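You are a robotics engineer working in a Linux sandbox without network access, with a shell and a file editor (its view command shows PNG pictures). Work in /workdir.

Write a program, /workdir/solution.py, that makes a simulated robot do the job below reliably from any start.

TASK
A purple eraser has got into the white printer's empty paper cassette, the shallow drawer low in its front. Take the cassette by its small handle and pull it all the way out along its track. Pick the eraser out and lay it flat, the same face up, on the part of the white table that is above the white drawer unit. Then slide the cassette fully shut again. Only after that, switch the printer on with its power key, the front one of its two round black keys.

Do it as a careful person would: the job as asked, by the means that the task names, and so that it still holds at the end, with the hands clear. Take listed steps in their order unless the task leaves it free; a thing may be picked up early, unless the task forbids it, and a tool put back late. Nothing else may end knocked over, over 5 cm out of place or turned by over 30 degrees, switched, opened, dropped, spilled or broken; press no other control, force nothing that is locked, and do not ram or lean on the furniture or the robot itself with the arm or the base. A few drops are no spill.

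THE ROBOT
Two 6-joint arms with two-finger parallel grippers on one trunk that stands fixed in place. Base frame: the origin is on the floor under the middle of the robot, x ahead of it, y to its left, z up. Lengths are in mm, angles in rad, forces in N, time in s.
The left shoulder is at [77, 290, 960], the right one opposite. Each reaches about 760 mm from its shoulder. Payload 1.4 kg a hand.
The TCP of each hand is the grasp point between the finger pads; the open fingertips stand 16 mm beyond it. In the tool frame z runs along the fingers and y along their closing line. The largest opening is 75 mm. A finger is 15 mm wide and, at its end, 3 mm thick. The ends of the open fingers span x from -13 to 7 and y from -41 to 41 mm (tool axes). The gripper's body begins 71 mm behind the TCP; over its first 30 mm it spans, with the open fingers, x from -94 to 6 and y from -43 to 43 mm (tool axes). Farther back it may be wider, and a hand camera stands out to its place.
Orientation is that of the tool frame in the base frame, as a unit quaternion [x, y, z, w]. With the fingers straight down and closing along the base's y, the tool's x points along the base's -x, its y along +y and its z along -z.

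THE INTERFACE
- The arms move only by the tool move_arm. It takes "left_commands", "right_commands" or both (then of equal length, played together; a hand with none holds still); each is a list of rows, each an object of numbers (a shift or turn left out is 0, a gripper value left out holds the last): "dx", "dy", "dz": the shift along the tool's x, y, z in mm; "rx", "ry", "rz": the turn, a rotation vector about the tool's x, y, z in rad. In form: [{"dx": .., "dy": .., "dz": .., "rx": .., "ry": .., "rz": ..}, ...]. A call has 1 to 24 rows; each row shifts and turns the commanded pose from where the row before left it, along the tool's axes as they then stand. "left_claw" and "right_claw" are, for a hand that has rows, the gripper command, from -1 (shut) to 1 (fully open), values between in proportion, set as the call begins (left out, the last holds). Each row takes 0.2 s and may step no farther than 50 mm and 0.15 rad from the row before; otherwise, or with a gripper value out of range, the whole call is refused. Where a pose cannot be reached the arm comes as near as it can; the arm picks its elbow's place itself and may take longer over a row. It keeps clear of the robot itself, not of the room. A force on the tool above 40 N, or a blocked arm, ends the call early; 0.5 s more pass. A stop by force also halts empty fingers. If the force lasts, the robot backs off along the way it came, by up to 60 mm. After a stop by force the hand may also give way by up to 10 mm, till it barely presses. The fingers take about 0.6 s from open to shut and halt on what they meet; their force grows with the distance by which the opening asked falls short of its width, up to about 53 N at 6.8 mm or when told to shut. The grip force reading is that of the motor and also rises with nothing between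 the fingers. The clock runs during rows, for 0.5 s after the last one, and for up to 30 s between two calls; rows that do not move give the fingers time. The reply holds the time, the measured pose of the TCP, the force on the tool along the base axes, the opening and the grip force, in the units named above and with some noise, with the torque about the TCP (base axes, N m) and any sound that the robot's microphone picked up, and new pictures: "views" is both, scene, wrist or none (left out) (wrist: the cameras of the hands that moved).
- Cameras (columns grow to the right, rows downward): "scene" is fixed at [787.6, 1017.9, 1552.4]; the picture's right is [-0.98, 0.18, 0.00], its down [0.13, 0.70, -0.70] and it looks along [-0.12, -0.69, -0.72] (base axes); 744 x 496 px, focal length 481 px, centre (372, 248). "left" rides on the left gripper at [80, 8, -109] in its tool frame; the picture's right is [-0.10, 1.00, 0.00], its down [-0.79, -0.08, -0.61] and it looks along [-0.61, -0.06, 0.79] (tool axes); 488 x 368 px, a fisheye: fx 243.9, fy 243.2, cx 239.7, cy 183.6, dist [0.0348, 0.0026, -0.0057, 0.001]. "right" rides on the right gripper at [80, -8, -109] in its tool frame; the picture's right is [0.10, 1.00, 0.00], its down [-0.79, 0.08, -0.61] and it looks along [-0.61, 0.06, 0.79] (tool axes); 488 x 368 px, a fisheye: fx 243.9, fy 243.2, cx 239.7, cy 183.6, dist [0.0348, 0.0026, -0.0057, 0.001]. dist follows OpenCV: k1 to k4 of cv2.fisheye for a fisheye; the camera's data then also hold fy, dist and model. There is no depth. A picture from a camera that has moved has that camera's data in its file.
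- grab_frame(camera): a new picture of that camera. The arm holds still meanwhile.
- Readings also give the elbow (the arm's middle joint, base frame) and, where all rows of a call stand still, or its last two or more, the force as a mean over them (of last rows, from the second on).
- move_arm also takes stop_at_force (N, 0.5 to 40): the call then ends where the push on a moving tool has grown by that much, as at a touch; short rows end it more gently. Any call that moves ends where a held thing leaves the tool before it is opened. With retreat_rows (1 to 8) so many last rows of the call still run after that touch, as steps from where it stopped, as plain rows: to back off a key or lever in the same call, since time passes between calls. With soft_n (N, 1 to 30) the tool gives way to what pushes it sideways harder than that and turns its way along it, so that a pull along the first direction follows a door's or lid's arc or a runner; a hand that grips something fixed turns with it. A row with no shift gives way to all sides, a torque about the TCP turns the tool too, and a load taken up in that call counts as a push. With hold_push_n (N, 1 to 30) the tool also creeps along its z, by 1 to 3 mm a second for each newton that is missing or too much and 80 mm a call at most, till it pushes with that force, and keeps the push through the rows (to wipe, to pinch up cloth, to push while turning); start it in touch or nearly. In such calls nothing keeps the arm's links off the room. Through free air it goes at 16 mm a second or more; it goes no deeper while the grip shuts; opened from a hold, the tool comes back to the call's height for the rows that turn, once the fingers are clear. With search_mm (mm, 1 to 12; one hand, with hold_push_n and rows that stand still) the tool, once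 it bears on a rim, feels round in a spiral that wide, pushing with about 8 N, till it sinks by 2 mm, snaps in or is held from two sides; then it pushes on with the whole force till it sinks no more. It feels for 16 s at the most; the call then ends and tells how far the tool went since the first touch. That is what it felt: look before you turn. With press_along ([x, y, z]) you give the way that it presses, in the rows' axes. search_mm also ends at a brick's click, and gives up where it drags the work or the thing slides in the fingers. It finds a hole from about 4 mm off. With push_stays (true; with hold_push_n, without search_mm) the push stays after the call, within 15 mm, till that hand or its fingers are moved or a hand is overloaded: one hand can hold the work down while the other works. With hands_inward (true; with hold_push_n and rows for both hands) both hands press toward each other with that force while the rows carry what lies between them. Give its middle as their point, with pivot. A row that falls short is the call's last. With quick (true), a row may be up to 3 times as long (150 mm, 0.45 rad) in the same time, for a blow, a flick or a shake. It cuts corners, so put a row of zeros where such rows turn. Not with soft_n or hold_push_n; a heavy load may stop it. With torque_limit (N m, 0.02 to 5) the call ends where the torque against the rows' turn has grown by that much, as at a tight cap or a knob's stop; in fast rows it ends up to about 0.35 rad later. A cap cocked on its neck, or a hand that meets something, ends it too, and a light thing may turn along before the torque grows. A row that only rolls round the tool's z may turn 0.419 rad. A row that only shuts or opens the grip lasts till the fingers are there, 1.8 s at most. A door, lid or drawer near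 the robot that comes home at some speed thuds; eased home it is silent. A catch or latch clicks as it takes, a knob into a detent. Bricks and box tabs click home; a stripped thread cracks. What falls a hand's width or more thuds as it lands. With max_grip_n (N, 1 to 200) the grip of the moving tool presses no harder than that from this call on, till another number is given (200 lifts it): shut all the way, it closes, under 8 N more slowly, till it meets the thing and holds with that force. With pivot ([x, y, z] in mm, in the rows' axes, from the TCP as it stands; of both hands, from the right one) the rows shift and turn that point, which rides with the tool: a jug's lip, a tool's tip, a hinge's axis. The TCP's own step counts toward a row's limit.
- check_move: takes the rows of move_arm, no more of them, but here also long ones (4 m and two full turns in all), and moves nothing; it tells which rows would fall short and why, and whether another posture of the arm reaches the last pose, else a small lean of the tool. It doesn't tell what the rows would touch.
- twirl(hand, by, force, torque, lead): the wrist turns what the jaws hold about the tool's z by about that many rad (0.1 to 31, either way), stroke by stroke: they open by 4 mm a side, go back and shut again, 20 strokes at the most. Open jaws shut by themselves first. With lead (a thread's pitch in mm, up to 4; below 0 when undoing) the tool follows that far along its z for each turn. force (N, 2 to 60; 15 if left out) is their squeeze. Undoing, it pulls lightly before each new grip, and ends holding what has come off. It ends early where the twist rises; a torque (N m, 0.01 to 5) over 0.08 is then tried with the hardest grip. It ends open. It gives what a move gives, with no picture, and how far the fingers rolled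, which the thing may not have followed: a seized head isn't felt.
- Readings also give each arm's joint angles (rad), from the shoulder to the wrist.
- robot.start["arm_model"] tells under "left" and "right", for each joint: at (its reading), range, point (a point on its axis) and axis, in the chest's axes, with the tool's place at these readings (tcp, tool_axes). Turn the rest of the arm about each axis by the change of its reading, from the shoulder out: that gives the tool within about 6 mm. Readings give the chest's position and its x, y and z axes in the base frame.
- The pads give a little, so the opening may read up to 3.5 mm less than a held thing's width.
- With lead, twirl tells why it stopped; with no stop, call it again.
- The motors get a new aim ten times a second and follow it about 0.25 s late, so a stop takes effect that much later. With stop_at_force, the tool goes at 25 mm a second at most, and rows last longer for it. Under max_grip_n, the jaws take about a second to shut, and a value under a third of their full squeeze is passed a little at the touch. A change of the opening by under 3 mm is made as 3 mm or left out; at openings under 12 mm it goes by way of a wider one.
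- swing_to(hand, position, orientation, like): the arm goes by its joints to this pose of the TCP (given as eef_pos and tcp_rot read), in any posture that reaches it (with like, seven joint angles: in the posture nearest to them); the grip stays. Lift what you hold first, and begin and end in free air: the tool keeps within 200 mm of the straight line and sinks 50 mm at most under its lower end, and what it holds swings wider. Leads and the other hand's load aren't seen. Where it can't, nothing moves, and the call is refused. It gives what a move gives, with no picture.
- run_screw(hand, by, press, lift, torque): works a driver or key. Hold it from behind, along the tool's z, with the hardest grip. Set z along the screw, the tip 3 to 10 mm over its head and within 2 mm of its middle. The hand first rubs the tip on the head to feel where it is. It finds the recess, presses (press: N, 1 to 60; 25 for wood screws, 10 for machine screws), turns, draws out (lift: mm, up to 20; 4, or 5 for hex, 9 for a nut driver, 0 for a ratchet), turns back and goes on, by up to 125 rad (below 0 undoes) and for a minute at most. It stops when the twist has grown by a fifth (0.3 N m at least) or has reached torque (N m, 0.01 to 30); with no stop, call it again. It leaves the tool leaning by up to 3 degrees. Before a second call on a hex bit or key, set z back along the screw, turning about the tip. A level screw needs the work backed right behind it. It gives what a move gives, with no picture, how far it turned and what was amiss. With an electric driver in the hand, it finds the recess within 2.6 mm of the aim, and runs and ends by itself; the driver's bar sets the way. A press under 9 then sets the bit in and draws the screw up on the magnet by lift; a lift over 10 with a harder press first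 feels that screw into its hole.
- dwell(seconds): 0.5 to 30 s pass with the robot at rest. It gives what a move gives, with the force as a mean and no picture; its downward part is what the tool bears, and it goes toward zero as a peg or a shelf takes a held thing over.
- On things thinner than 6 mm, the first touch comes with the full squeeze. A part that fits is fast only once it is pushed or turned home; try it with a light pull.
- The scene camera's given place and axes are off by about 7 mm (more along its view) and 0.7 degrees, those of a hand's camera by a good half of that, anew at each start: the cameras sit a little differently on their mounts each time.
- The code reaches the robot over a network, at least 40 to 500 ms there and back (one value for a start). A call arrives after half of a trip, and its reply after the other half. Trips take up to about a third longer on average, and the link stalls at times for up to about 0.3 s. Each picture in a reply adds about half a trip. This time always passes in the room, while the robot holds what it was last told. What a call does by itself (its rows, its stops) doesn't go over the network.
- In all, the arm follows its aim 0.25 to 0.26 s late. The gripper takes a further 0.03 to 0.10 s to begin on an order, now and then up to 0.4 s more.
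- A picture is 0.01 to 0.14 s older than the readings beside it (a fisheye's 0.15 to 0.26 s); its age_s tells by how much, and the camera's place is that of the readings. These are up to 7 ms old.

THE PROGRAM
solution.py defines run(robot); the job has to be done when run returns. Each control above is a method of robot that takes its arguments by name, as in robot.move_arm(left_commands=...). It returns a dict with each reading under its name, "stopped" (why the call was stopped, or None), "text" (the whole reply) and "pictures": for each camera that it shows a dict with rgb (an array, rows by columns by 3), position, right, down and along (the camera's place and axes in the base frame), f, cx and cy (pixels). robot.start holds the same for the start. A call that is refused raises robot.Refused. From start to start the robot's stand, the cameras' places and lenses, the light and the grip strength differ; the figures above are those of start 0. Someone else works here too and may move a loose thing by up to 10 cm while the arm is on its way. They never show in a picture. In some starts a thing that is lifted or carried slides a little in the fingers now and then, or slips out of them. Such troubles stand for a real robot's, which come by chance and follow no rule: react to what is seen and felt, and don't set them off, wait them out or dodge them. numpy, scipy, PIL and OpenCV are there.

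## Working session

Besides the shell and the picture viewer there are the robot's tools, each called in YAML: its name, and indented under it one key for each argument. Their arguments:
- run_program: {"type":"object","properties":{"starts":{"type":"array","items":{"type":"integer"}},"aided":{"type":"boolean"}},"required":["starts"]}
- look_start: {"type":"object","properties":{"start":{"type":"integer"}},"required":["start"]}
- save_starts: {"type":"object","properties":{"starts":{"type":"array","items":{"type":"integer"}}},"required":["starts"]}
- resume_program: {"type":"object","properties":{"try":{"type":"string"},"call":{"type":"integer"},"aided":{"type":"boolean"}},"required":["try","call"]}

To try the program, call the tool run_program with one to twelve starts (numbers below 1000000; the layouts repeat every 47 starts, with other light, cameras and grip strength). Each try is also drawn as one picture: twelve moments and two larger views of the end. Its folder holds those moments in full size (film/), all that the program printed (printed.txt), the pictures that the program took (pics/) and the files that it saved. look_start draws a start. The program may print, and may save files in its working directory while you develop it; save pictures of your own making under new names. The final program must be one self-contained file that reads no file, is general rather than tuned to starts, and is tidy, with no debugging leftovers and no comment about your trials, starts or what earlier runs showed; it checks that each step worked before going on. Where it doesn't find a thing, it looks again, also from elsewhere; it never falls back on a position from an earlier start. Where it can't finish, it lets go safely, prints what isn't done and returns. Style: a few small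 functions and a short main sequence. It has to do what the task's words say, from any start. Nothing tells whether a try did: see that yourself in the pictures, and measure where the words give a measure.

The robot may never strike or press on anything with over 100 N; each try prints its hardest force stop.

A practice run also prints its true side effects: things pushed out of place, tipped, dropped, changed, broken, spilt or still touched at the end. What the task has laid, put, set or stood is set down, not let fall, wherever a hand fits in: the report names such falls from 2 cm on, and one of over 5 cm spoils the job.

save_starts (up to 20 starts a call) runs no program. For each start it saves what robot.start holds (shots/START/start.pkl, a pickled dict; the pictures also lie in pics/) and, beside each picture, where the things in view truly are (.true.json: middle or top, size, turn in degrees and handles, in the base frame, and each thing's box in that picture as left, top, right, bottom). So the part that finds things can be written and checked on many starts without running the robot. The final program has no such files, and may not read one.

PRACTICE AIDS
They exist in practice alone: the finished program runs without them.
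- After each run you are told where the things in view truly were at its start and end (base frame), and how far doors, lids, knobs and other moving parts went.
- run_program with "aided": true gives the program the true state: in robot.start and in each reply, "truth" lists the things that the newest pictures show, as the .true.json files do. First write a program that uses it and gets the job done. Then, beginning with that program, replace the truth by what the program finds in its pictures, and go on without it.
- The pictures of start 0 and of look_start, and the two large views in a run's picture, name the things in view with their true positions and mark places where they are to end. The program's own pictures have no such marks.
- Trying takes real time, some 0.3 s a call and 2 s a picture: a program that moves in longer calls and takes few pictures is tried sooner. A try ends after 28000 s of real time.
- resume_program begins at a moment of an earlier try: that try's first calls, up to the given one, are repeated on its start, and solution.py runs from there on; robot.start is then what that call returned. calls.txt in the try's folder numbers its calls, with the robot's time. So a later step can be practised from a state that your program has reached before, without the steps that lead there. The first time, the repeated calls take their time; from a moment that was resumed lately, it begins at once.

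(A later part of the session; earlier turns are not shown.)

run_program:
  starts: [15732,46891,69417,94258,175603,253914,381476,463820,574291,698135,809562,984317]

```text
start 15732: the program ran to its end; ended at 242 s after 197 calls; force stops 0; side effects: none; picture: runs/037_start15732/film.png
truly, at the start (base frame, mm): printer paper cassette middle [700.0, -133.0, 770.0], slid to 0.0 (shut 0.0, open 125.0); white table top [700.0, 380.0, 757.0], turned -90.0 degrees; printer power key middle [674.0, -25.0, 817.0], slid to -0.0 (shut 0.0, open 2.0); roll end cap middle [532.0, -552.0, 908.0], turned -90.0 degrees; hole punch lever middle [660.0, 162.0, 815.0], turned to -0.0 degrees (shut 0.0, open 16.0); printer lid middle [734.0, -270.0, 842.0], turned to -0.0 degrees (shut 0.0, open 85.0)
truly, at the end (base frame, mm): printer paper cassette middle [700.0, -133.0, 770.0], slid to 0.2 (shut 0.0, open 125.0); eraser middle [630.0, 401.0, 763.0], turned 1.0 degrees; white table top [700.0, 380.0, 757.0], turned -90.0 degrees; printer power key middle [674.0, -25.0, 817.0], slid to -0.0 (shut 0.0, open 2.0); roll end cap middle [532.0, -552.0, 908.0], turned -90.0 degrees; roll end cap middle [534.0, -604.0, 909.0], turned -90.0 degrees; hole punch lever middle [660.0, 162.0, 815.0], turned to -0.0 degrees (shut 0.0, open 16.0); hole punch middle [670.0, 160.0, 776.0], turned -100.0 degrees; printer lid middle [734.0, -270.0, 842.0], turned to -0.0 degrees (shut 0.0, open 85.0); roll end cap middle [531.0, -686.0, 917.0], turned -90.0 degrees
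truly, parts that move: printer paper cassette slides from 0 (shut) to 125 (open) mm: 0 at the start, 0 to 125 on the way, 0.2 at the end; printer power key slides from 0 (shut) to 2 (open) mm: -0 at the start, -0 to 1 on the way, -0 at the end; hole punch lever turns from 0 (shut) to 16 (open) degrees: -0 at the start, -0 to -0 on the way, -0 at the end; printer lid turns from 0 (shut) to 85 (open) degrees: -0 at the start, -0 to -0 on the way, -0 at the end; stapler arm turns from 0 (shut) to 9 (open) degrees: -0 at the start, -0 to -0 on the way, -0 at the end; printer print key slides from 0 (shut) to 2 (open) mm: -0 at the start, -0 to -0 on the way, -0 at the end; top white drawer unit drawer slides from 0 (shut) to 265 (open) mm: 0 at the start, 0 to 0 on the way, 0 at the end; swatch book cover turns from 0 (shut) to 180 (open) degrees: -0 at the start, -0 to -0 on the way, -0 at the end

start 46891: the program ran to its end; ended at 174 s after 129 calls; force stops 0; side effects: none; picture: runs/037_start46891/film.png
truly, at the start (base frame, mm): printer paper cassette middle [650.0, -133.0, 770.0], slid to 0.0 (shut 0.0, open 125.0); white table top [650.0, 380.0, 757.0], turned -90.0 degrees; printer power key middle [624.0, -25.0, 817.0], slid to -0.0 (shut 0.0, open 2.0); hole punch lever middle [610.0, 162.0, 815.0], turned to -0.0 degrees (shut 0.0, open 16.0); hole punch middle [620.0, 160.0, 776.0], turned -100.0 degrees; printer print key middle [664.0, -25.0, 831.0], slid to -0.0 (shut 0.0, open 2.0); printer lid middle [684.0, -270.0, 842.0], turned to -0.0 degrees (shut 0.0, open 85.0)
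truly, at the end (base frame, mm): printer paper cassette middle [650.0, -133.0, 770.0], slid to 0.1 (shut 0.0, open 125.0); eraser middle [576.0, 404.0, 763.0], turned -89.0 degrees; white table top [650.0, 380.0, 757.0], turned -90.0 degrees; printer power key middle [624.0, -25.0, 817.0], slid to -0.0 (shut 0.0, open 2.0); roll end cap middle [482.0, -552.0, 908.0], turned -90.0 degrees; hole punch lever middle [610.0, 162.0, 815.0], turned to -0.0 degrees (shut 0.0, open 16.0); roll end cap middle [484.0, -604.0, 909.0], turned -90.0 degrees; printer lid middle [684.0, -270.0, 842.0], turned to -0.0 degrees (shut 0.0, open 85.0); hole punch middle [620.0, 160.0, 776.0], turned -100.0 degrees; stapler arm middle [700.0, 348.0, 798.0], turned to -0.0 degrees (shut 0.0, open 9.0); glitter gold vinyl roll middle [646.0, -552.0, 908.0], turned -90.0 degrees; pale vinyl roll middle [663.0, -551.0, 965.0], turned -90.0 degrees; roll end cap middle [481.0, -686.0, 917.0], turned -90.0 degrees; stapler middle [700.0, 350.0, 773.0], turned -82.0 degrees; transfer printer middle [695.0, -244.0, 813.0], turned -90.0 degrees; pearl vinyl roll middle [668.0, -552.0, 1018.0], turned -90.0 degrees
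truly, parts that move: printer paper cassette slides from 0 (shut) to 125 (open) mm: 0 at the start, 0 to 125 on the way, 0.1 at the end; printer power key slides from 0 (shut) to 2 (open) mm: -0 at the start, -0 to 0.8 on the way, -0 at the end; hole punch lever turns from 0 (shut) to 16 (open) degrees: -0 at the start, -0 to -0 on the way, -0 at the end; printer print key slides from 0 (shut) to 2 (open) mm: -0 at the start, -0 to -0 on the way, -0 at the end; printer lid turns from 0 (shut) to 85 (open) degrees: -0 at the start, -0 to -0 on the way, -0 at the end; stapler arm turns from 0 (shut) to 9 (open) degrees: -0 at the start, -0 to -0 on the way, -0 at the end; top white drawer unit drawer slides from 0 (shut) to 265 (open) mm: 0 at the start, 0 to 0 on the way, 0 at the end; swatch book cover turns from 0 (shut) to 180 (open) degrees: -0 at the start, -0 to -0 on the way, -0 at the end

start 69417: the program ran to its end; ended at 208 s after 145 calls; force stops 0; side effects: none; picture: runs/037_start69417/film.png
truly, at the start (base frame, mm): printer paper cassette middle [700.0, -133.0, 770.0], slid to 0.0 (shut 0.0, open 125.0); white table top [700.0, 380.0, 757.0], turned -90.0 degrees; printer power key middle [674.0, -25.0, 817.0], slid to -0.0 (shut 0.0, open 2.0); roll end cap middle [532.0, -552.0, 908.0], turned -90.0 degrees; roll end cap middle [534.0, -604.0, 909.0], turned -90.0 degrees; roll end cap middle [531.0, -686.0, 917.0], turned -90.0 degrees; roll end cap middle [529.0, -691.0, 857.0], turned -90.0 degrees; hole punch lever middle [660.0, 162.0, 815.0], turned to -0.0 degrees (shut 0.0, open 16.0); roll end cap middle [532.0, -740.0, 973.0], turned -90.0 degrees; roll end cap middle [536.0, -746.0, 911.0], turned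 -90.0 degrees; roll end cap middle [542.0, -744.0, 1027.0], turned -90.0 degrees; hole punch middle [670.0, 160.0, 776.0], turned -100.0 degrees; printer print key middle [714.0, -25.0, 831.0], slid to -0.0 (shut 0.0, open 2.0)
truly, at the end (base frame, mm): printer paper cassette middle [700.0, -133.0, 770.0], slid to 0.2 (shut 0.0, open 125.0); eraser middle [617.0, 399.0, 763.0], turned 0.0 degrees; white table top [700.0, 380.0, 757.0], turned -90.0 degrees; printer power key middle [674.0, -25.0, 817.0], slid to -0.0 (shut 0.0, open 2.0); roll end cap middle [532.0, -552.0, 908.0], turned -90.0 degrees; roll end cap middle [534.0, -604.0, 909.0], turned -90.0 degrees; hole punch lever middle [660.0, 162.0, 815.0], turned to -0.0 degrees (shut 0.0, open 16.0); hole punch middle [670.0, 160.0, 776.0], turned -100.0 degrees; printer lid middle [734.0, -270.0, 842.0], turned to -0.0 degrees (shut 0.0, open 85.0); roll end cap middle [531.0, -686.0, 917.0], turned -90.0 degrees; glitter gold vinyl roll middle [696.0, -552.0, 908.0], turned -90.0 degrees; stapler arm middle [750.0, 348.0, 798.0], turned to -0.0 degrees (shut 0.0, open 9.0)
truly, parts that move: printer paper cassette slides from 0 (shut) to 125 (open) mm: 0 at the start, 0 to 125 on the way, 0.2 at the end; printer power key slides from 0 (shut) to 2 (open) mm: -0 at the start, -0 to 0.5 on the way, -0 at the end; hole punch lever turns from 0 (shut) to 16 (open) degrees: -0 at the start, -0 to -0 on the way, -0 at the end; printer print key slides from 0 (shut) to 2 (open) mm: -0 at the start, -0 to -0 on the way, -0 at the end; stapler arm turns from 0 (shut) to 9 (open) degrees: -0 at the start, -0 to -0 on the way, -0 at the end; printer lid turns from 0 (shut) to 85 (open) degrees: -0 at the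 start, -0 to -0 on the way, -0 at the end; top white drawer unit drawer slides from 0 (shut) to 265 (open) mm: 0 at the start, 0 to 0 on the way, 0 at the end; swatch book cover turns from 0 (shut) to 180 (open) degrees: -0 at the start, -0 to -0 on the way, -0 at the end

start 94258: the program ran to its end; ended at 283 s after 194 calls; force stops 0; side effects: none; picture: runs/037_start94258/film.png
truly, at the start (base frame, mm): printer paper cassette middle [750.0, -133.0, 770.0], slid to 0.0 (shut 0.0, open 125.0); white table top [750.0, 380.0, 757.0], turned -90.0 degrees; printer power key middle [724.0, -25.0, 817.0], slid to -0.0 (shut 0.0, open 2.0)
truly, at the end (base frame, mm): printer paper cassette middle [749.0, -133.0, 770.0], slid to 0.2 (shut 0.0, open 125.0); eraser middle [674.0, 423.0, 763.0], turned 0.0 degrees; white table top [750.0, 380.0, 757.0], turned -90.0 degrees; printer power key middle [723.0, -26.0, 817.0], slid to -0.0 (shut 0.0, open 2.0); roll end cap middle [582.0, -552.0, 908.0], turned -90.0 degrees; roll end cap middle [584.0, -604.0, 909.0], turned -90.0 degrees; hole punch lever middle [710.0, 162.0, 815.0], turned to -0.0 degrees (shut 0.0, open 16.0)
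truly, parts that move: printer paper cassette slides from 0 (shut) to 125 (open) mm: 0 at the start, 0 to 125 on the way, 0.2 at the end; printer power key slides from 0 (shut) to 2 (open) mm: -0 at the start, -0 to 0.9 on the way, -0 at the end; hole punch lever turns from 0 (shut) to 16 (open) degrees: -0 at the start, -0 to -0 on the way, -0 at the end; printer print key slides from 0 (shut) to 2 (open) mm: -0 at the start, -0 to -0 on the way, -0 at the end; stapler arm turns from 0 (shut) to 9 (open) degrees: -0 at the start, -0 to -0 on the way, -0 at the end; printer lid turns from 0 (shut) to 85 (open) degrees: -0 at the start, -0 to -0 on the way, -0 at the end; top white drawer unit drawer slides from 0 (shut) to 265 (open) mm: 0 at the start, 0 to 0 on the way, 0 at the end; swatch book cover turns from 0 (shut) to 180 (open) degrees: -0 at the start, -0 to -0 on the way, -0 at the end

start 175603: the program ran to its end; ended at 194 s after 139 calls; force stops 0; side effects: none; picture: runs/037_start175603/film.png
truly, at the start (base frame, mm): printer paper cassette middle [700.0, -83.0, 770.0], slid to 0.0 (shut 0.0, open 125.0); white table top [700.0, 430.0, 757.0], turned -90.0 degrees; printer power key middle [674.0, 25.0, 817.0], slid to -0.0 (shut 0.0, open 2.0); hole punch lever middle [660.0, 212.0, 815.0], turned to -0.0 degrees (shut 0.0, open 16.0); hole punch middle [670.0, 210.0, 776.0], turned -100.0 degrees; printer print key middle [714.0, 25.0, 831.0], slid to -0.0 (shut 0.0, open 2.0); roll end cap middle [532.0, -502.0, 908.0], turned -90.0 degrees
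truly, at the end (base frame, mm): printer paper cassette middle [700.0, -83.0, 770.0], slid to 0.1 (shut 0.0, open 125.0); eraser middle [626.0, 472.0, 763.0], turned -89.0 degrees; white table top [700.0, 430.0, 757.0], turned -90.0 degrees; printer power key middle [674.0, 25.0, 817.0], slid to -0.0 (shut 0.0, open 2.0); roll end cap middle [532.0, -502.0, 908.0], turned -90.0 degrees; roll end cap middle [534.0, -554.0, 909.0], turned -90.0 degrees; hole punch lever middle [660.0, 212.0, 815.0], turned to -0.0 degrees (shut 0.0, open 16.0); roll end cap middle [531.0, -636.0, 917.0], turned -90.0 degrees; hole punch middle [670.0, 210.0, 776.0], turned -100.0 degrees; roll end cap middle [529.0, -641.0, 857.0], turned -90.0 degrees; glitter gold vinyl roll middle [696.0, -502.0, 908.0], turned -90.0 degrees; printer lid middle [734.0, -220.0, 842.0], turned to -0.0 degrees (shut 0.0, open 85.0); pale vinyl roll middle [713.0, -501.0, 965.0], turned -90.0 degrees; pearl vinyl roll middle [718.0, -502.0, 1018.0], turned -90.0 degrees; roll end cap middle [532.0, -690.0, 973.0], turned -90.0 degrees; matt red vinyl roll middle [708.0, -505.0, 851.0], turned -90.0 degrees
truly, parts that move: printer paper cassette slides from 0 (shut) to 125 (open) mm: 0 at the start, 0 to 125 on the way, 0.1 at the end; printer power key slides from 0 (shut) to 2 (open) mm: -0 at the start, -0 to 0.8 on the way, -0 at the end; hole punch lever turns from 0 (shut) to 16 (open) degrees: -0 at the start, -0 to -0 on the way, -0 at the end; printer print key slides from 0 (shut) to 2 (open) mm: -0 at the start, -0 to -0 on the way, -0 at the end; stapler arm turns from 0 (shut) to 9 (open) degrees: -0 at the start, -0 to -0 on the way, -0 at the end; printer lid turns from 0 (shut) to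 85 (open) degrees: -0 at the start, -0 to -0 on the way, -0 at the end; top white drawer unit drawer slides from 0 (shut) to 265 (open) mm: 0 at the start, 0 to 0 on the way, 0 at the end; swatch book cover turns from 0 (shut) to 180 (open) degrees: -0 at the start, -0 to -0 on the way, -0 at the end

start 253914: the program ran to its end; ended at 270 s after 192 calls; force stops 0; side effects: none; picture: runs/037_start253914/film.png
truly, at the start (base frame, mm): printer paper cassette middle [750.0, -83.0, 770.0], slid to 0.0 (shut 0.0, open 125.0); white table top [750.0, 430.0, 757.0], turned -90.0 degrees; printer power key middle [724.0, 25.0, 817.0], slid to -0.0 (shut 0.0, open 2.0)
truly, at the end (base frame, mm): printer paper cassette middle [750.0, -83.0, 770.0], slid to 0.1 (shut 0.0, open 125.0); eraser middle [670.0, 478.0, 763.0], turned 1.0 degrees; white table top [750.0, 430.0, 757.0], turned -90.0 degrees; printer power key middle [724.0, 25.0, 817.0], slid to -0.0 (shut 0.0, open 2.0); roll end cap middle [582.0, -502.0, 908.0], turned -90.0 degrees; roll end cap middle [584.0, -554.0, 909.0], turned -90.0 degrees; hole punch lever middle [710.0, 212.0, 815.0], turned to -0.0 degrees (shut 0.0, open 16.0); roll end cap middle [581.0, -636.0, 917.0], turned -90.0 degrees; roll end cap middle [579.0, -641.0, 857.0], turned -90.0 degrees
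truly, parts that move: printer paper cassette slides from 0 (shut) to 125 (open) mm: 0 at the start, 0 to 125 on the way, 0.1 at the end; printer power key slides from 0 (shut) to 2 (open) mm: -0 at the start, -0 to 0.3 on the way, -0 at the end; hole punch lever turns from 0 (shut) to 16 (open) degrees: -0 at the start, -0 to -0 on the way, -0 at the end; printer print key slides from 0 (shut) to 2 (open) mm: -0 at the start, -0 to -0 on the way, -0 at the end; printer lid turns from 0 (shut) to 85 (open) degrees: -0 at the start, -0 to -0 on the way, -0 at the end; stapler arm turns from 0 (shut) to 9 (open) degrees: -0 at the start, -0 to -0 on the way, -0 at the end; top white drawer unit drawer slides from 0 (shut) to 265 (open) mm: 0 at the start, 0 to 0 on the way, 0 at the end; swatch book cover turns from 0 (shut) to 180 (open) degrees: -0 at the start, -0 to -0 on the way, -0 at the end

start 381476: the program ran to its end; ended at 177 s after 134 calls; force stops 0; side effects: none; picture: runs/037_start381476/film.png
truly, at the start (base frame, mm): printer paper cassette middle [700.0, -133.0, 770.0], slid to 0.0 (shut 0.0, open 125.0); white table top [700.0, 380.0, 757.0], turned -90.0 degrees; printer power key middle [674.0, -25.0, 817.0], slid to -0.0 (shut 0.0, open 2.0); hole punch lever middle [660.0, 162.0, 815.0], turned to -0.0 degrees (shut 0.0, open 16.0)
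truly, at the end (base frame, mm): printer paper cassette middle [700.0, -133.0, 770.0], slid to 0.1 (shut 0.0, open 125.0); eraser middle [627.0, 421.0, 763.0], turned 0.0 degrees; white table top [700.0, 380.0, 757.0], turned -90.0 degrees; printer power key middle [674.0, -25.0, 817.0], slid to -0.0 (shut 0.0, open 2.0); roll end cap middle [532.0, -552.0, 908.0], turned -90.0 degrees; roll end cap middle [534.0, -604.0, 909.0], turned -90.0 degrees; hole punch lever middle [660.0, 162.0, 815.0], turned to -0.0 degrees (shut 0.0, open 16.0); printer lid middle [734.0, -270.0, 842.0], turned to -0.0 degrees (shut 0.0, open 85.0); hole punch middle [670.0, 160.0, 776.0], turned -100.0 degrees; roll end cap middle [531.0, -686.0, 917.0], turned -90.0 degrees; glitter gold vinyl roll middle [696.0, -552.0, 908.0], turned -90.0 degrees
truly, parts that move: printer paper cassette slides from 0 (shut) to 125 (open) mm: 0 at the start, 0 to 125 on the way, 0.1 at the end; printer power key slides from 0 (shut) to 2 (open) mm: -0 at the start, -0 to 0.7 on the way, -0 at the end; hole punch lever turns from 0 (shut) to 16 (open) degrees: -0 at the start, -0 to -0 on the way, -0 at the end; printer print key slides from 0 (shut) to 2 (open) mm: -0 at the start, -0 to -0 on the way, -0 at the end; stapler arm turns from 0 (shut) to 9 (open) degrees: -0 at the start, -0 to -0 on the way, -0 at the end; printer lid turns from 0 (shut) to 85 (open) degrees: -0 at the start, -0 to -0 on the way, -0 at the end; top white drawer unit drawer slides from 0 (shut) to 265 (open) mm: 0 at the start, 0 to 0 on the way, 0 at the end; swatch book cover turns from 0 (shut) to 180 (open) degrees: -0 at the start, -0 to -0 on the way, -0 at the end

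start 463820: the program ran to its end; ended at 192 s after 138 calls; force stops 0; side effects: none; picture: runs/037_start463820/film.png
truly, at the start (base frame, mm): printer paper cassette middle [700.0, -133.0, 770.0], slid to 0.0 (shut 0.0, open 125.0); white table top [700.0, 380.0, 757.0], turned -90.0 degrees; printer power key middle [674.0, -25.0, 817.0], slid to -0.0 (shut 0.0, open 2.0); hole punch lever middle [660.0, 162.0, 815.0], turned to -0.0 degrees (shut 0.0, open 16.0); hole punch middle [670.0, 160.0, 776.0], turned -100.0 degrees
truly, at the end (base frame, mm): printer paper cassette middle [699.0, -133.0, 770.0], slid to 0.1 (shut 0.0, open 125.0); eraser middle [626.0, 398.0, 763.0], turned 1.0 degrees; white table top [700.0, 380.0, 757.0], turned -90.0 degrees; printer power key middle [673.0, -26.0, 817.0], slid to -0.0 (shut 0.0, open 2.0); roll end cap middle [532.0, -552.0, 908.0], turned -90.0 degrees; roll end cap middle [534.0, -604.0, 909.0], turned -90.0 degrees; hole punch lever middle [660.0, 162.0, 815.0], turned to -0.0 degrees (shut 0.0, open 16.0); hole punch middle [670.0, 160.0, 776.0], turned -100.0 degrees; printer lid middle [733.0, -270.0, 842.0], turned to -0.0 degrees (shut 0.0, open 85.0); roll end cap middle [531.0, -686.0, 917.0], turned -90.0 degrees; glitter gold vinyl roll middle [696.0, -552.0, 908.0], turned -90.0 degrees
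truly, parts that move: printer paper cassette slides from 0 (shut) to 125 (open) mm: 0 at the start, 0 to 125 on the way, 0.1 at the end; printer power key slides from 0 (shut) to 2 (open) mm: -0 at the start, -0 to 1.2 on the way, -0 at the end; hole punch lever turns from 0 (shut) to 16 (open) degrees: -0 at the start, -0 to -0 on the way, -0 at the end; printer print key slides from 0 (shut) to 2 (open) mm: -0 at the start, -0 to -0 on the way, -0 at the end; stapler arm turns from 0 (shut) to 9 (open) degrees: -0 at the start, -0 to -0 on the way, -0 at the end; printer lid turns from 0 (shut) to 85 (open) degrees: -0 at the start, -0 to -0 on the way, -0 at the end; top white drawer unit drawer slides from 0 (shut) to 265 (open) mm: 0 at the start, 0 to 0 on the way, 0 at the end; swatch book cover turns from 0 (shut) to 180 (open) degrees: -0 at the start, -0 to -0 on the way, -0 at the end

start 574291: the program ran to its end; ended at 204 s after 144 calls; force stops 0; side effects: none; picture: runs/037_start574291/film.png
truly, at the start (base frame, mm): printer paper cassette middle [700.0, -133.0, 770.0], slid to 0.0 (shut 0.0, open 125.0); white table top [700.0, 380.0, 757.0], turned -90.0 degrees; printer power key middle [674.0, -25.0, 817.0], slid to -0.0 (shut 0.0, open 2.0)
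truly, at the end (base frame, mm): printer paper cassette middle [700.0, -133.0, 770.0], slid to 0.1 (shut 0.0, open 125.0); eraser middle [619.0, 396.0, 763.0], turned -1.0 degrees; white table top [700.0, 380.0, 757.0], turned -90.0 degrees; printer power key middle [674.0, -25.0, 817.0], slid to -0.0 (shut 0.0, open 2.0); roll end cap middle [532.0, -552.0, 908.0], turned -90.0 degrees; roll end cap middle [534.0, -604.0, 909.0], turned -90.0 degrees; hole punch lever middle [660.0, 162.0, 815.0], turned to -0.0 degrees (shut 0.0, open 16.0); hole punch middle [670.0, 160.0, 776.0], turned -100.0 degrees; printer lid middle [734.0, -270.0, 842.0], turned to -0.0 degrees (shut 0.0, open 85.0); roll end cap middle [531.0, -686.0, 917.0], turned -90.0 degrees; glitter gold vinyl roll middle [696.0, -552.0, 908.0], turned -90.0 degrees
truly, parts that move: printer paper cassette slides from 0 (shut) to 125 (open) mm: 0 at the start, 0 to 125 on the way, 0.1 at the end; printer power key slides from 0 (shut) to 2 (open) mm: -0 at the start, -0 to 0.5 on the way, -0 at the end; hole punch lever turns from 0 (shut) to 16 (open) degrees: -0 at the start, -0 to -0 on the way, -0 at the end; printer print key slides from 0 (shut) to 2 (open) mm: -0 at the start, -0 to -0 on the way, -0 at the end; stapler arm turns from 0 (shut) to 9 (open) degrees: -0 at the start, -0 to -0 on the way, -0 at the end; printer lid turns from 0 (shut) to 85 (open) degrees: -0 at the start, -0 to -0 on the way, -0 at the end; top white drawer unit drawer slides from 0 (shut) to 265 (open) mm: 0 at the start, 0 to 0 on the way, 0 at the end; swatch book cover turns from 0 (shut) to 180 (open) degrees: -0 at the start, -0 to -0 on the way, -0 at the end

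start 698135: the program ran to its end; ended at 206 s after 138 calls; force stops 0; side effects: none; picture: runs/037_start698135/film.png
truly, at the start (base frame, mm): printer paper cassette middle [700.0, -133.0, 770.0], slid to 0.0 (shut 0.0, open 125.0); white table top [700.0, 380.0, 757.0], turned -90.0 degrees; printer power key middle [674.0, -25.0, 817.0], slid to -0.0 (shut 0.0, open 2.0); roll end cap middle [532.0, -552.0, 908.0], turned -90.0 degrees; hole punch lever middle [660.0, 162.0, 815.0], turned to -0.0 degrees (shut 0.0, open 16.0); printer lid middle [734.0, -270.0, 842.0], turned to -0.0 degrees (shut 0.0, open 85.0); hole punch middle [670.0, 160.0, 776.0], turned -100.0 degrees; roll end cap middle [534.0, -604.0, 909.0], turned -90.0 degrees; printer print key middle [714.0, -25.0, 831.0], slid to -0.0 (shut 0.0, open 2.0)
truly, at the end (base frame, mm): printer paper cassette middle [700.0, -133.0, 770.0], slid to 0.1 (shut 0.0, open 125.0); eraser middle [630.0, 424.0, 763.0], turned -1.0 degrees; white table top [700.0, 380.0, 757.0], turned -90.0 degrees; printer power key middle [674.0, -25.0, 817.0], slid to -0.0 (shut 0.0, open 2.0); roll end cap middle [532.0, -552.0, 908.0], turned -90.0 degrees; roll end cap middle [534.0, -604.0, 909.0], turned -90.0 degrees; hole punch lever middle [660.0, 162.0, 815.0], turned to -0.0 degrees (shut 0.0, open 16.0); printer lid middle [734.0, -270.0, 842.0], turned to -0.0 degrees (shut 0.0, open 85.0); hole punch middle [670.0, 160.0, 776.0], turned -100.0 degrees; roll end cap middle [531.0, -686.0, 917.0], turned -90.0 degrees; glitter gold vinyl roll middle [696.0, -552.0, 908.0], turned -90.0 degrees
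truly, parts that move: printer paper cassette slides from 0 (shut) to 125 (open) mm: 0 at the start, 0 to 125 on the way, 0.1 at the end; printer power key slides from 0 (shut) to 2 (open) mm: -0 at the start, -0 to 0.7 on the way, -0 at the end; hole punch lever turns from 0 (shut) to 16 (open) degrees: -0 at the start, -0 to -0 on the way, -0 at the end; printer lid turns from 0 (shut) to 85 (open) degrees: -0 at the start, -0 to -0 on the way, -0 at the end; printer print key slides from 0 (shut) to 2 (open) mm: -0 at the start, -0 to -0 on the way, -0 at the end; stapler arm turns from 0 (shut) to 9 (open) degrees: -0 at the start, -0 to -0 on the way, -0 at the end; top white drawer unit drawer slides from 0 (shut) to 265 (open) mm: 0 at the start, 0 to 0 on the way, 0 at the end; swatch book cover turns from 0 (shut) to 180 (open) degrees: -0 at the start, -0 to -0 on the way, -0 at the end

start 809562: the program ran to its end; ended at 185 s after 135 calls; force stops 0; side effects: none; picture: runs/037_start809562/film.png
truly, at the start (base frame, mm): printer paper cassette middle [700.0, -133.0, 770.0], slid to 0.0 (shut 0.0, open 125.0); white table top [700.0, 380.0, 757.0], turned -90.0 degrees; printer power key middle [674.0, -25.0, 817.0], slid to -0.0 (shut 0.0, open 2.0); hole punch lever middle [660.0, 162.0, 815.0], turned to -0.0 degrees (shut 0.0, open 16.0)
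truly, at the end (base frame, mm): printer paper cassette middle [700.0, -133.0, 770.0], slid to 0.1 (shut 0.0, open 125.0); eraser middle [624.0, 397.0, 763.0], turned -1.0 degrees; white table top [700.0, 380.0, 757.0], turned -90.0 degrees; printer power key middle [674.0, -25.0, 817.0], slid to -0.0 (shut 0.0, open 2.0); roll end cap middle [532.0, -552.0, 908.0], turned -90.0 degrees; roll end cap middle [534.0, -604.0, 909.0], turned -90.0 degrees; hole punch lever middle [660.0, 162.0, 815.0], turned to -0.0 degrees (shut 0.0, open 16.0); hole punch middle [670.0, 160.0, 776.0], turned -100.0 degrees; printer lid middle [734.0, -270.0, 842.0], turned to -0.0 degrees (shut 0.0, open 85.0); roll end cap middle [531.0, -686.0, 917.0], turned -90.0 degrees
truly, parts that move: printer paper cassette slides from 0 (shut) to 125 (open) mm: 0 at the start, 0 to 125 on the way, 0.1 at the end; printer power key slides from 0 (shut) to 2 (open) mm: -0 at the start, -0 to 0.5 on the way, -0 at the end; hole punch lever turns from 0 (shut) to 16 (open) degrees: -0 at the start, -0 to -0 on the way, -0 at the end; stapler arm turns from 0 (shut) to 9 (open) degrees: -0 at the start, -0 to -0 on the way, -0 at the end; printer print key slides from 0 (shut) to 2 (open) mm: -0 at the start, -0 to -0 on the way, -0 at the end; printer lid turns from 0 (shut) to 85 (open) degrees: -0 at the start, -0 to -0 on the way, -0 at the end; top white drawer unit drawer slides from 0 (shut) to 265 (open) mm: 0 at the start, 0 to 0 on the way, 0 at the end; swatch book cover turns from 0 (shut) to 180 (open) degrees: -0 at the start, -0 to -0 on the way, -0 at the end

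start 984317: the program ran to its end; ended at 357 s after 257 calls; force stops 0; side effects: none; picture: runs/037_start984317/film.png
truly, at the start (base frame, mm): printer paper cassette middle [700.0, -133.0, 770.0], slid to 0.0 (shut 0.0, open 125.0); white table top [700.0, 380.0, 757.0], turned -90.0 degrees; printer power key middle [674.0, -25.0, 817.0], slid to -0.0 (shut 0.0, open 2.0); hole punch lever middle [660.0, 162.0, 815.0], turned to -0.0 degrees (shut 0.0, open 16.0)
truly, at the end (base frame, mm): printer paper cassette middle [700.0, -133.0, 770.0], slid to 0.1 (shut 0.0, open 125.0); eraser middle [623.0, 418.0, 763.0], turned 0.0 degrees; white table top [700.0, 380.0, 757.0], turned -90.0 degrees; printer power key middle [674.0, -25.0, 817.0], slid to -0.0 (shut 0.0, open 2.0); roll end cap middle [532.0, -552.0, 908.0], turned -90.0 degrees; roll end cap middle [534.0, -604.0, 909.0], turned -90.0 degrees; hole punch lever middle [660.0, 162.0, 815.0], turned to -0.0 degrees (shut 0.0, open 16.0); printer lid middle [733.0, -270.0, 842.0], turned to -0.0 degrees (shut 0.0, open 85.0); hole punch middle [670.0, 160.0, 776.0], turned -100.0 degrees; roll end cap middle [531.0, -686.0, 917.0], turned -90.0 degrees; glitter gold vinyl roll middle [696.0, -552.0, 908.0], turned -90.0 degrees
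truly, parts that move: printer paper cassette slides from 0 (shut) to 125 (open) mm: 0 at the start, 0 to 125 on the way, 0.1 at the end; printer power key slides from 0 (shut) to 2 (open) mm: -0 at the start, -0 to 0.5 on the way, -0 at the end; hole punch lever turns from 0 (shut) to 16 (open) degrees: -0 at the start, -0 to -0 on the way, -0 at the end; printer print key slides from 0 (shut) to 2 (open) mm: -0 at the start, -0 to -0 on the way, -0 at the end; stapler arm turns from 0 (shut) to 9 (open) degrees: -0 at the start, -0 to -0 on the way, -0 at the end; printer lid turns from 0 (shut) to 85 (open) degrees: -0 at the start, -0 to -0 on the way, -0 at the end; top white drawer unit drawer slides from 0 (shut) to 265 (open) mm: 0 at the start, 0 to 0 on the way, 0 at the end; swatch book cover turns from 0 (shut) to 180 (open) degrees: -0 at the start, -0 to -0 on the way, -0 at the end
```

```bash
cd /workdir && for d in runs/037_start*; do echo "$d: $(wc -c < $d/printed.txt) $(head -c 300 $d/printed.txt) pics: $(ls $d/pics/*.png | wc -l)"; done; python chk3.py 037; ls runs/037_start984317/pics/*.png | xargs -n1 basename | tr '\n' ' '; echo; ls runs/036_start24683/pics/*.png | xargs -n1 basename | tr '\n' ' '
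python - <<'E'
import cv2,glob,numpy as np
for d,n in (('runs/037_start984317','a'),('runs/036_start24683','b')):
    fs=sorted(glob.glob(d+'/pics/*_left.png')+glob.glob(d+'/pics/*_right.png'))
    ts=[]
    for f in fs[-24:]:
        im=cv2.imread(f)[::-1,::-1].copy()
        im=cv2.resize(im[100:368,70:420],None,fx=0.72,fy=0.72,interpolation=cv2.INTER_AREA)
        cv2.putText(im,f.split('/')[-1][:-4],(4,14),0,0.5,(0,0,255),1)
        ts.append(im)
    while len(ts)%6: ts.append(0*ts[0])
    cv2.imwrite(f'pics/long_{n}.png',np.vstack([np.hstack(ts[i:i+6]) for i in range(0,len(ts),6)]))
E
```

```text
runs/037_start15732: 0  pics: 24
runs/037_start175603: 0  pics: 22
runs/037_start253914: 0  pics: 24
runs/037_start381476: 0  pics: 22
runs/037_start463820: 0  pics: 22
runs/037_start46891: 0  pics: 22
runs/037_start574291: 0  pics: 22
runs/037_start69417: 0  pics: 24
runs/037_start698135: 0  pics: 22
runs/037_start809562: 0  pics: 22
runs/037_start94258: 0  pics: 24
runs/037_start984317: 0  pics: 46
000_left.png 000_right.png 000_scene.png 002_left.png 006_right.png 009_right.png 013_left.png 015_left.png 018_left.png 020_left.png 025_right.png 027_right.png 046_right.png 053_left.png 057_left.png 089_left.png 093_left.png 098_left.png 101_left.png 106_left.png 110_left.png 114_left.png 118_left.png 124_left.png 127_left.png 132_left.png 135_left.png 141_left.png 146_right.png 152_left.png 156_right.png 162_left.png 167_right.png 173_left.png 177_right.png 183_left.png 188_right.png 194_left.png 197_left.png 243_left.png 248_right.png 250_right.png 264_right.png 269_right.png 271_right.png 295_right.png 
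000_left.png 000_right.png 000_scene.png 002_left.png 006_right.png 009_right.png 013_left.png 015_left.png 018_left.png 020_left.png 026_right.png 028_right.png 048_right.png 055_left.png 060_right.png 100_left.png 105_right.png 156_left.png 160_left.png 213_left.png 217_right.png 219_right.png 234_right.png 239_right.png 242_right.png 267_right.png 
```

View /workdir/pics/chk_zoom_037.png

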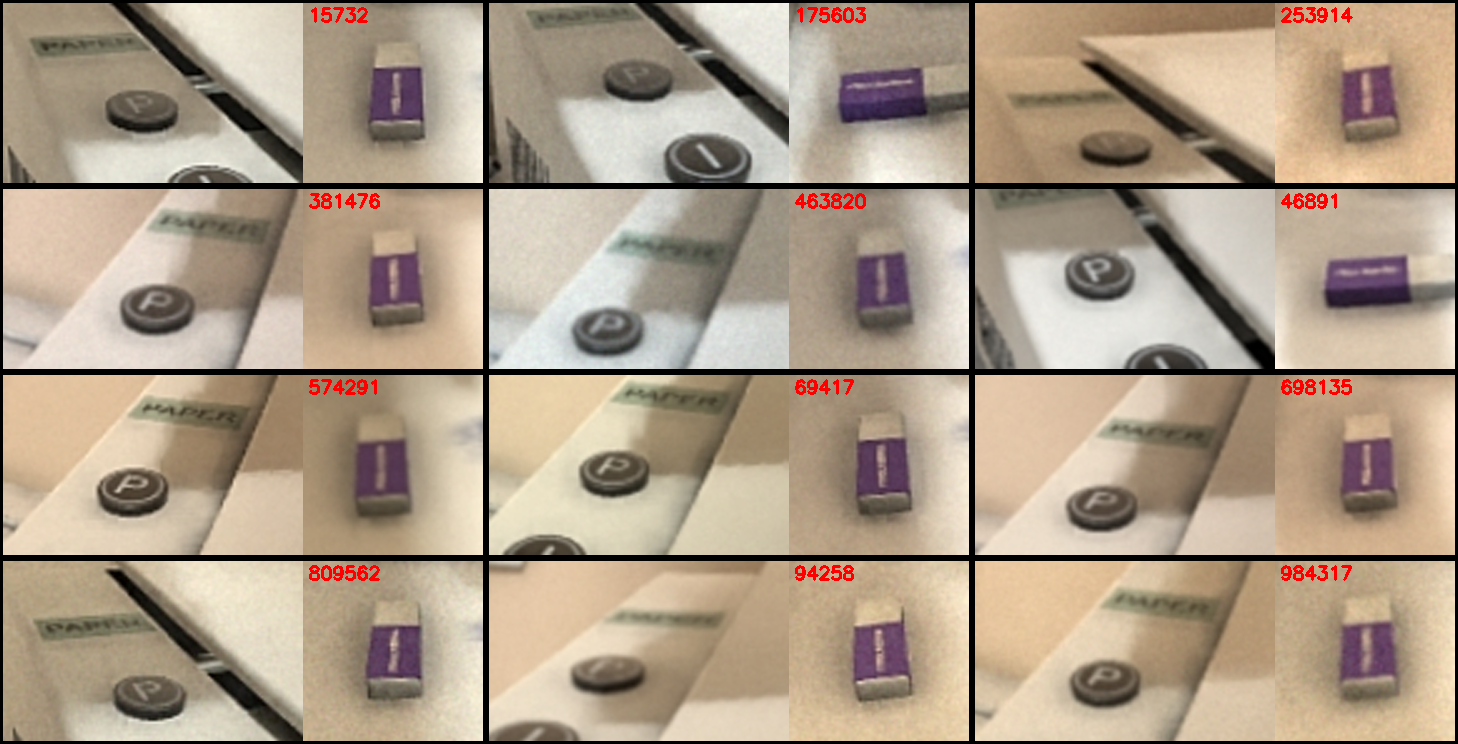

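```bash
cd /workdir && python - <<'E'
import cv2,glob,numpy as np
d='runs/037_start984317'
fs=sorted(glob.glob(d+'/pics/*_left.png')+glob.glob(d+'/pics/*_right.png'))
fs=[f for f in fs if 50<int(f.split('/')[-1][:3])<245]
ts=[]
for f in fs:
    im=cv2.imread(f)[::-1,::-1].copy()
    im=cv2.resize(im[100:368,70:420],None,fx=0.72,fy=0.72,interpolation=cv2.INTER_AREA)
    cv2.putText(im,f.split('/')[-1][:-4],(4,14),0,0.5,(0,0,255),1)
    ts.append(im)
while len(ts)%6: ts.append(0*ts[0])
cv2.imwrite('pics/long_a.png',np.vstack([np.hstack(ts[i:i+6]) for i in range(0,len(ts),6)]))
E
```

```text
(no output)
```

View /workdir/pics/long_a.png

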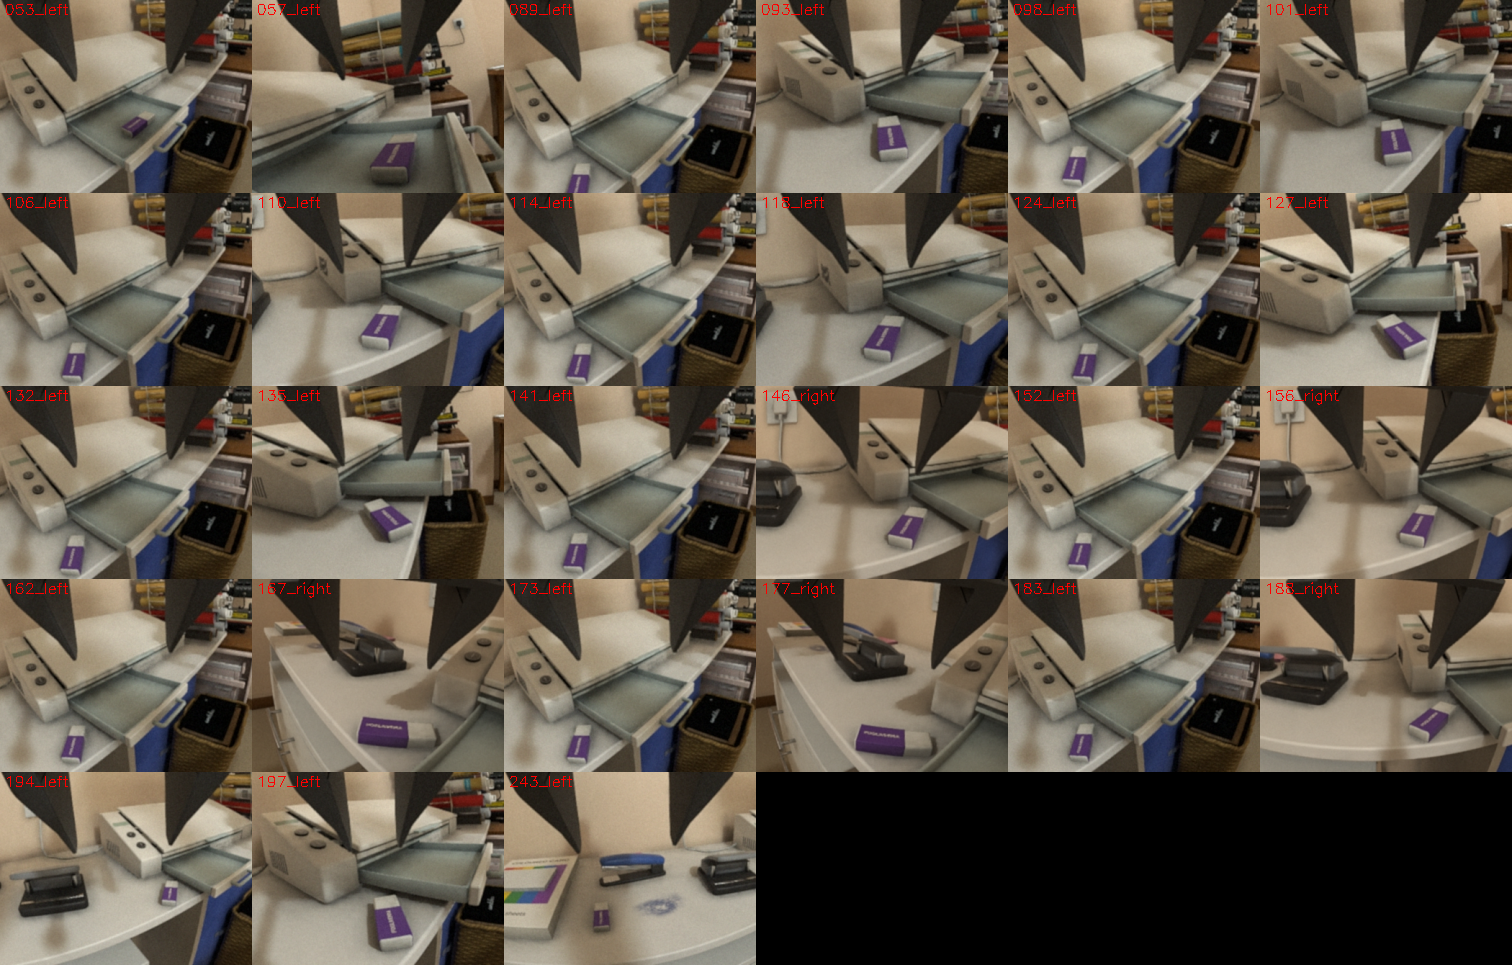

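```bash
cd /workdir && cat src/c_eraser.py src/z_dev.py && ./build.sh
```

```text
Eraser = namedtuple("Eraser", "foot yaw lettered")


def purple_spots(picture):
    """The middle of each purple patch."""
    r, g, b = picture.colour
    purple = ((r + b) / 2 - g > 0.17) & (r - g > 0.05) & (b - g > 0.03)
    _, _, stats, centres = cv2.connectedComponentsWithStats(np.uint8(purple))
    return [c for c, area in zip(centres[1:], stats[1:, 4]) if area > 40]


def unhidden(view, edges):
    """Which of the eraser's edges neither the printer nor the cassette's walls hide."""
    return view.in_sight(view.x, edges, OVER_SLOT + cassette_walls(view.x[6]), 0)


def fit_sleeve(view, foot):
    """Fits of the sleeve, lying flat near foot, to the picture; x is its middle and its yaw."""
    def at(x, edges):
        return placed(edges, np.r_[x[:2], foot[2]], x[2])

    def visible(x):
        return SLEEVE_EDGES[unhidden(view, at(x, SLEEVE_EDGES))]

    def seen(x, edges):
        return view.seen(view.x, at(x, edges))

    starts = [np.r_[foot[:2], yaw] for yaw in range(0, 180, 15)]
    return [fit_edges(view.picture, visible, seen, x, x, np.array([8.0, 8.0, 25.0])) for x in starts]


def bare_end_support(view, foot, yaw):
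    """How well the outline and the colour bear out that bare rubber stands out of the sleeve toward that yaw."""
    root, tip = (foot + heading(yaw) * d for d in (SLEEVE_LENGTH / 2 + 5, SLEEVE_OFFSET + ERASER_LENGTH / 2))
    side, eye = heading(yaw + 90) * ERASER_WIDTH / 2, view.camera(view.x)[0]
    near_face = np.linspace(root, tip, 7)[None, 2:6] + side * np.sign(side @ (eye - foot)) + 4.5 * Z
    total = 3 * view.sample(view.picture.colour[0] - view.picture.colour[2], near_face).mean()
    for a, b in ((root + side, tip + side), (tip + side, tip - side), (tip - side, root - side)):
        ends = np.array([a, b]) + Z * ERASER_HEIGHT * (np.cross(Z, b - a) @ (eye - a) < 0)
        lines = [line(*ends[::way], tone) for way, tone in product((1, -1), (DARK, BLUE))]
        supports = [view.picture.support(*view.seen(view.x, edges), edges["tone"]) for edges in lines]
        total += max(np.where(unhidden(view, edges), s, 0.5).mean() for edges, s in zip(lines, supports))
    return total


def shows_lettering(view, foot, yaw):
    """Whether the sleeve's top is paler along its middle line than on both sides of it."""
    along, across = np.meshgrid(np.arange(-12, 13), np.arange(-8, 9))
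    top = foot + ERASER_HEIGHT * Z + along[..., None] * heading(yaw) + across[..., None] * heading(yaw + 90)
    lines = view.sample(view.picture.colour[1], top).mean(1)
    return lines[6:11].max() - max(lines[:6].min(), lines[11:].min()) > 0.06


def clear_of_walls(view, foot, yaw):
    """Whether the eraser can lie with its sleeve at foot and its bare end toward that yaw."""
    axis = np.outer(SLEEVE_OFFSET + np.linspace(-0.45, 0.45, 30) * ERASER_LENGTH, heading(yaw))
    return distance(foot + axis + 6 * Z, cassette_walls(view.x[6])).min() > -1


def find_eraser(view):
    """The eraser, if the view shows it lying flat in the cassette or on the table."""
    found = []
    for spot in purple_spots(view.picture):
        x, y, _ = view.point(view.x, spot, TRAY_FLOOR + 8)
        floor = TRAY_FLOOR if 25 - view.x[6] < x < 45 and abs(y) < 80 else TABLE_TOP
        foot = view.point(view.x, spot, floor + 8) - 8 * Z
        if TABLE_FRONT - 30 < foot[0] < 200 and abs(foot[1]) < 800:
            found += [(fit, floor) for fit in fit_sleeve(view, foot) if fit.share >= 0.6]
    for fit, floor in sorted(found, key=lambda f: -f[0].share):
        foot = np.r_[fit.x[:2], floor]
        yaws = [yaw for yaw in (fit.x[2], fit.x[2] + 180) if clear_of_walls(view, foot, yaw)]
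        if yaws:
            yaw = max(yaws, key=lambda yaw: bare_end_support(view, foot, yaw))
            return Eraser(foot + SLEEVE_OFFSET * heading(yaw), yaw, shows_lettering(view, foot, yaw))
    return None


def find_drawer_unit(view):
    """The y of the drawer unit's middle, if the view shows both its sides."""
    def visible(x):
        return UNIT_EDGES[view.in_sight(view.x, placed(UNIT_EDGES, x), [TABLE])]

    fit = best(fit_edges(view.picture, visible, lambda x, edges: view.seen(view.x, placed(edges, x)),
                         y * Y, y * Y, np.array([10.0, 30.0, 10.0])) for y in np.arange(-400.0, 900, 25))
    return fit.x[1] if fit.share > 0.6 and fit.score > 20 else None


class TableMap:
    """How much bare table there is round each place. Shadows shift between views, things don't."""

    CELL, CORNER = 3.0, np.array([TABLE_FRONT + 12, 100, TABLE_TOP])

    def __init__(self):
        self.taken, self.clear = np.ones((70, 250), np.uint8), np.zeros((70, 250))

    def add(self, view):
        rows, columns = np.indices(self.taken.shape)
        points = self.CORNER + self.CELL * np.dstack([rows, columns, 0 * rows])
        tone = cv2.GaussianBlur(view.brightness(points), (0, 0), 0.8)
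        shown = view.picture.shows(view.pixels(view.x, points.reshape(-1, 3))).reshape(tone.shape)
        bare = shown & (np.hypot(*np.gradient(tone)) < 0.035) & (tone > np.median(tone[shown]) - 0.6)
        self.taken &= cv2.dilate(np.uint8(~bare), np.ones((3, 3)))
        _, labels, stats, _ = cv2.connectedComponentsWithStats(self.taken)
        specks = stats[labels, cv2.CC_STAT_AREA] < 60
        self.clear = self.CELL * cv2.distanceTransform(np.uint8((self.taken == 0) | specks), cv2.DIST_L2, 5)

    def room(self, a, b):
        """The least room along the line from a to b."""
        cells = ((np.linspace(a, b, 30) - self.CORNER)[:, :2] / self.CELL).round().astype(int)
        return self.clear[tuple(cells.clip(0, np.array(self.clear.shape) - 1).T)].min()


def display_tone(view):
    """The brightness of the display's line of lettering against the panel on both sides of it."""
    up, across = np.meshgrid([-14, -12, -2, 0, 2, 12, 14], np.arange(-15, 16))
    tone = view.brightness(DISPLAY + np.dstack([up * KEY_UP[2], across, -up * KEY_UP[0]]))
    return np.median(tone[:, 2:5].mean(1) - tone[:, [0, 1, 5, 6]].mean(1))


# ---- development logging
import pickle, sys, time, traceback
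np.set_printoptions(precision=1, suppress=True, linewidth=200)
_LOG = open("dev.txt", "w"); _PICS = []
def _say(*a): print(*a, file=_LOG, flush=True)
_send, _look, _find, _plan, _run, _loc, _lit, _unit, _press = Hand.send, Hand.look, find_eraser, plan_move, run, View.locate, display_tone, find_drawer_unit, plan_press
_init = Trouble.__init__
def _tr(self, *a): _say("   TROUBLE", *a); print("trouble:", *a); _init(self, *a)
Trouble.__init__ = _tr
def _who():
    f = sys._getframe(2); names = []
    while f and f.f_code.co_name != "run":
        if f.f_code.co_name not in ("<genexpr>", "<lambda>", "shift", "move", "send", "look", "views", "rise"): names.append(f.f_code.co_name)
        f = f.f_back
    return "<".join([n for n in names if n != "hover"][:2])
def send(self, rows, opening=None, **o):
    before, A = self.position, self.read_pose()[1]
    try: _send(self, rows, opening, **o)
    finally:
        r = self.reply; p = self.position
        if "views" not in o:
            cmd = A @ np.sum([[w.get(k, 0) for k in ("dx", "dy", "dz")] for w in rows], 0)
            _say(r["t"], self.side[0], _who(), "cmd", cmd, "got", p - before, "at", p, "F", np.round(r[self.side + "_contact_force"]), "w", self.opening, r[self.side + "_grip_force"], "el", r[self.side + "_joint angles"][3], r["stopped"] or "", r.get("heard", ""))
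def locate(self):
    x0 = self.x.copy(); f = _loc(self); ok = self.located
    _say("   LOOK", len(_PICS), ok, round(f.score, 0), round(f.share, 2), "x", f.x[:3], np.degrees(f.x[3:6]), round(f.x[6], 1), "moved", (f.x - x0)[:3], np.degrees((f.x - x0)[3:6]))
    _PICS.append(dict(read=self.read_pose, mount=self.mount, x0=x0, x=f.x, ok=ok, score=f.score, share=f.share))
    return ok
def look(self, slide):
    v = _look(self, slide)
    _PICS[-1].update(side=self.side, pic=self.reply["pictures"][self.side], w=self.opening, who=_who(), truth=self.reply.get("truth"))
    return v
def find_eraser(view):
    e = _find(view); _say("   ERASER", e); return e
def display_tone(view):
    e = _lit(view); _say("   LIT", round(float(e), 3)); return e
def find_drawer_unit(view):
    e = _unit(view); _say("   UNIT", e); return e
_fm = fit_mount
def fit_mount(*a):
    f = _fm(*a); _say("   MOUNT", round(f.share, 2), f.x[0]); return f
def plan_move(*a):
    t = time.process_time(); g = _plan(*a)
    _say("   PLAN", a[2].foot[:2].round(), round(a[2].yaw), *((g[0].hand.side, np.array(g[0][1:]).round(), "to", g[1][:2].round()) if g else ["swing"]), "%.0fs" % (time.process_time() - t)); return g
def plan_press(*a):
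    g = _press(*a); _say("   PRESS", g[0].side, g[1][0], round(np.degrees(np.arccos(-g[1][1][2, 2])))); return g
Hand.send, Hand.look, View.locate = send, look, locate
def run(robot):
    try:
        _run(robot)
    except Exception:
        _say(traceback.format_exc()); print(traceback.format_exc()[-400:])
    pickle.dump(_PICS, open("looks.pkl", "wb"))
_hover = Hand.hover
def hover(self, position, axes):
    try: _hover(self, position, axes)
    finally: _say("   HOVER", _who(), round(self.position[2] - position[2], 1))
Hand.hover = hover
1166 solution.py
```

run_program:
  starts: [984317]

```text
start 984317: the program ran to its end; ended at 186 s after 140 calls; force stops 0; side effects: none; picture: runs/038_start984317/film.png
truly, at the start (base frame, mm): printer paper cassette middle [700.0, -133.0, 770.0], slid to 0.0 (shut 0.0, open 125.0); white table top [700.0, 380.0, 757.0], turned -90.0 degrees; printer power key middle [674.0, -25.0, 817.0], slid to -0.0 (shut 0.0, open 2.0); hole punch lever middle [660.0, 162.0, 815.0], turned to -0.0 degrees (shut 0.0, open 16.0)
truly, at the end (base frame, mm): printer paper cassette middle [700.0, -133.0, 770.0], slid to 0.1 (shut 0.0, open 125.0); eraser middle [630.0, 413.0, 763.0], turned 0.0 degrees; white table top [700.0, 380.0, 757.0], turned -90.0 degrees; printer power key middle [674.0, -25.0, 817.0], slid to -0.0 (shut 0.0, open 2.0); roll end cap middle [532.0, -552.0, 908.0], turned -90.0 degrees; roll end cap middle [534.0, -604.0, 909.0], turned -90.0 degrees; hole punch lever middle [660.0, 162.0, 815.0], turned to -0.0 degrees (shut 0.0, open 16.0); hole punch middle [670.0, 160.0, 776.0], turned -100.0 degrees; printer lid middle [734.0, -270.0, 842.0], turned to -0.0 degrees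 (shut 0.0, open 85.0); roll end cap middle [531.0, -686.0, 917.0], turned -90.0 degrees; glitter gold vinyl roll middle [696.0, -552.0, 908.0], turned -90.0 degrees
truly, parts that move: printer paper cassette slides from 0 (shut) to 125 (open) mm: 0 at the start, 0 to 125 on the way, 0.1 at the end; printer power key slides from 0 (shut) to 2 (open) mm: -0 at the start, -0 to 0.9 on the way, -0 at the end; hole punch lever turns from 0 (shut) to 16 (open) degrees: -0 at the start, -0 to -0 on the way, -0 at the end; printer print key slides from 0 (shut) to 2 (open) mm: -0 at the start, -0 to -0 on the way, -0 at the end; stapler arm turns from 0 (shut) to 9 (open) degrees: -0 at the start, -0 to -0 on the way, -0 at the end; printer lid turns from 0 (shut) to 85 (open) degrees: -0 at the start, -0 to -0 on the way, -0 at the end; top white drawer unit drawer slides from 0 (shut) to 265 (open) mm: 0 at the start, 0 to 0 on the way, 0 at the end; swatch book cover turns from 0 (shut) to 180 (open) degrees: -0 at the start, -0 to -0 on the way, -0 at the end
```

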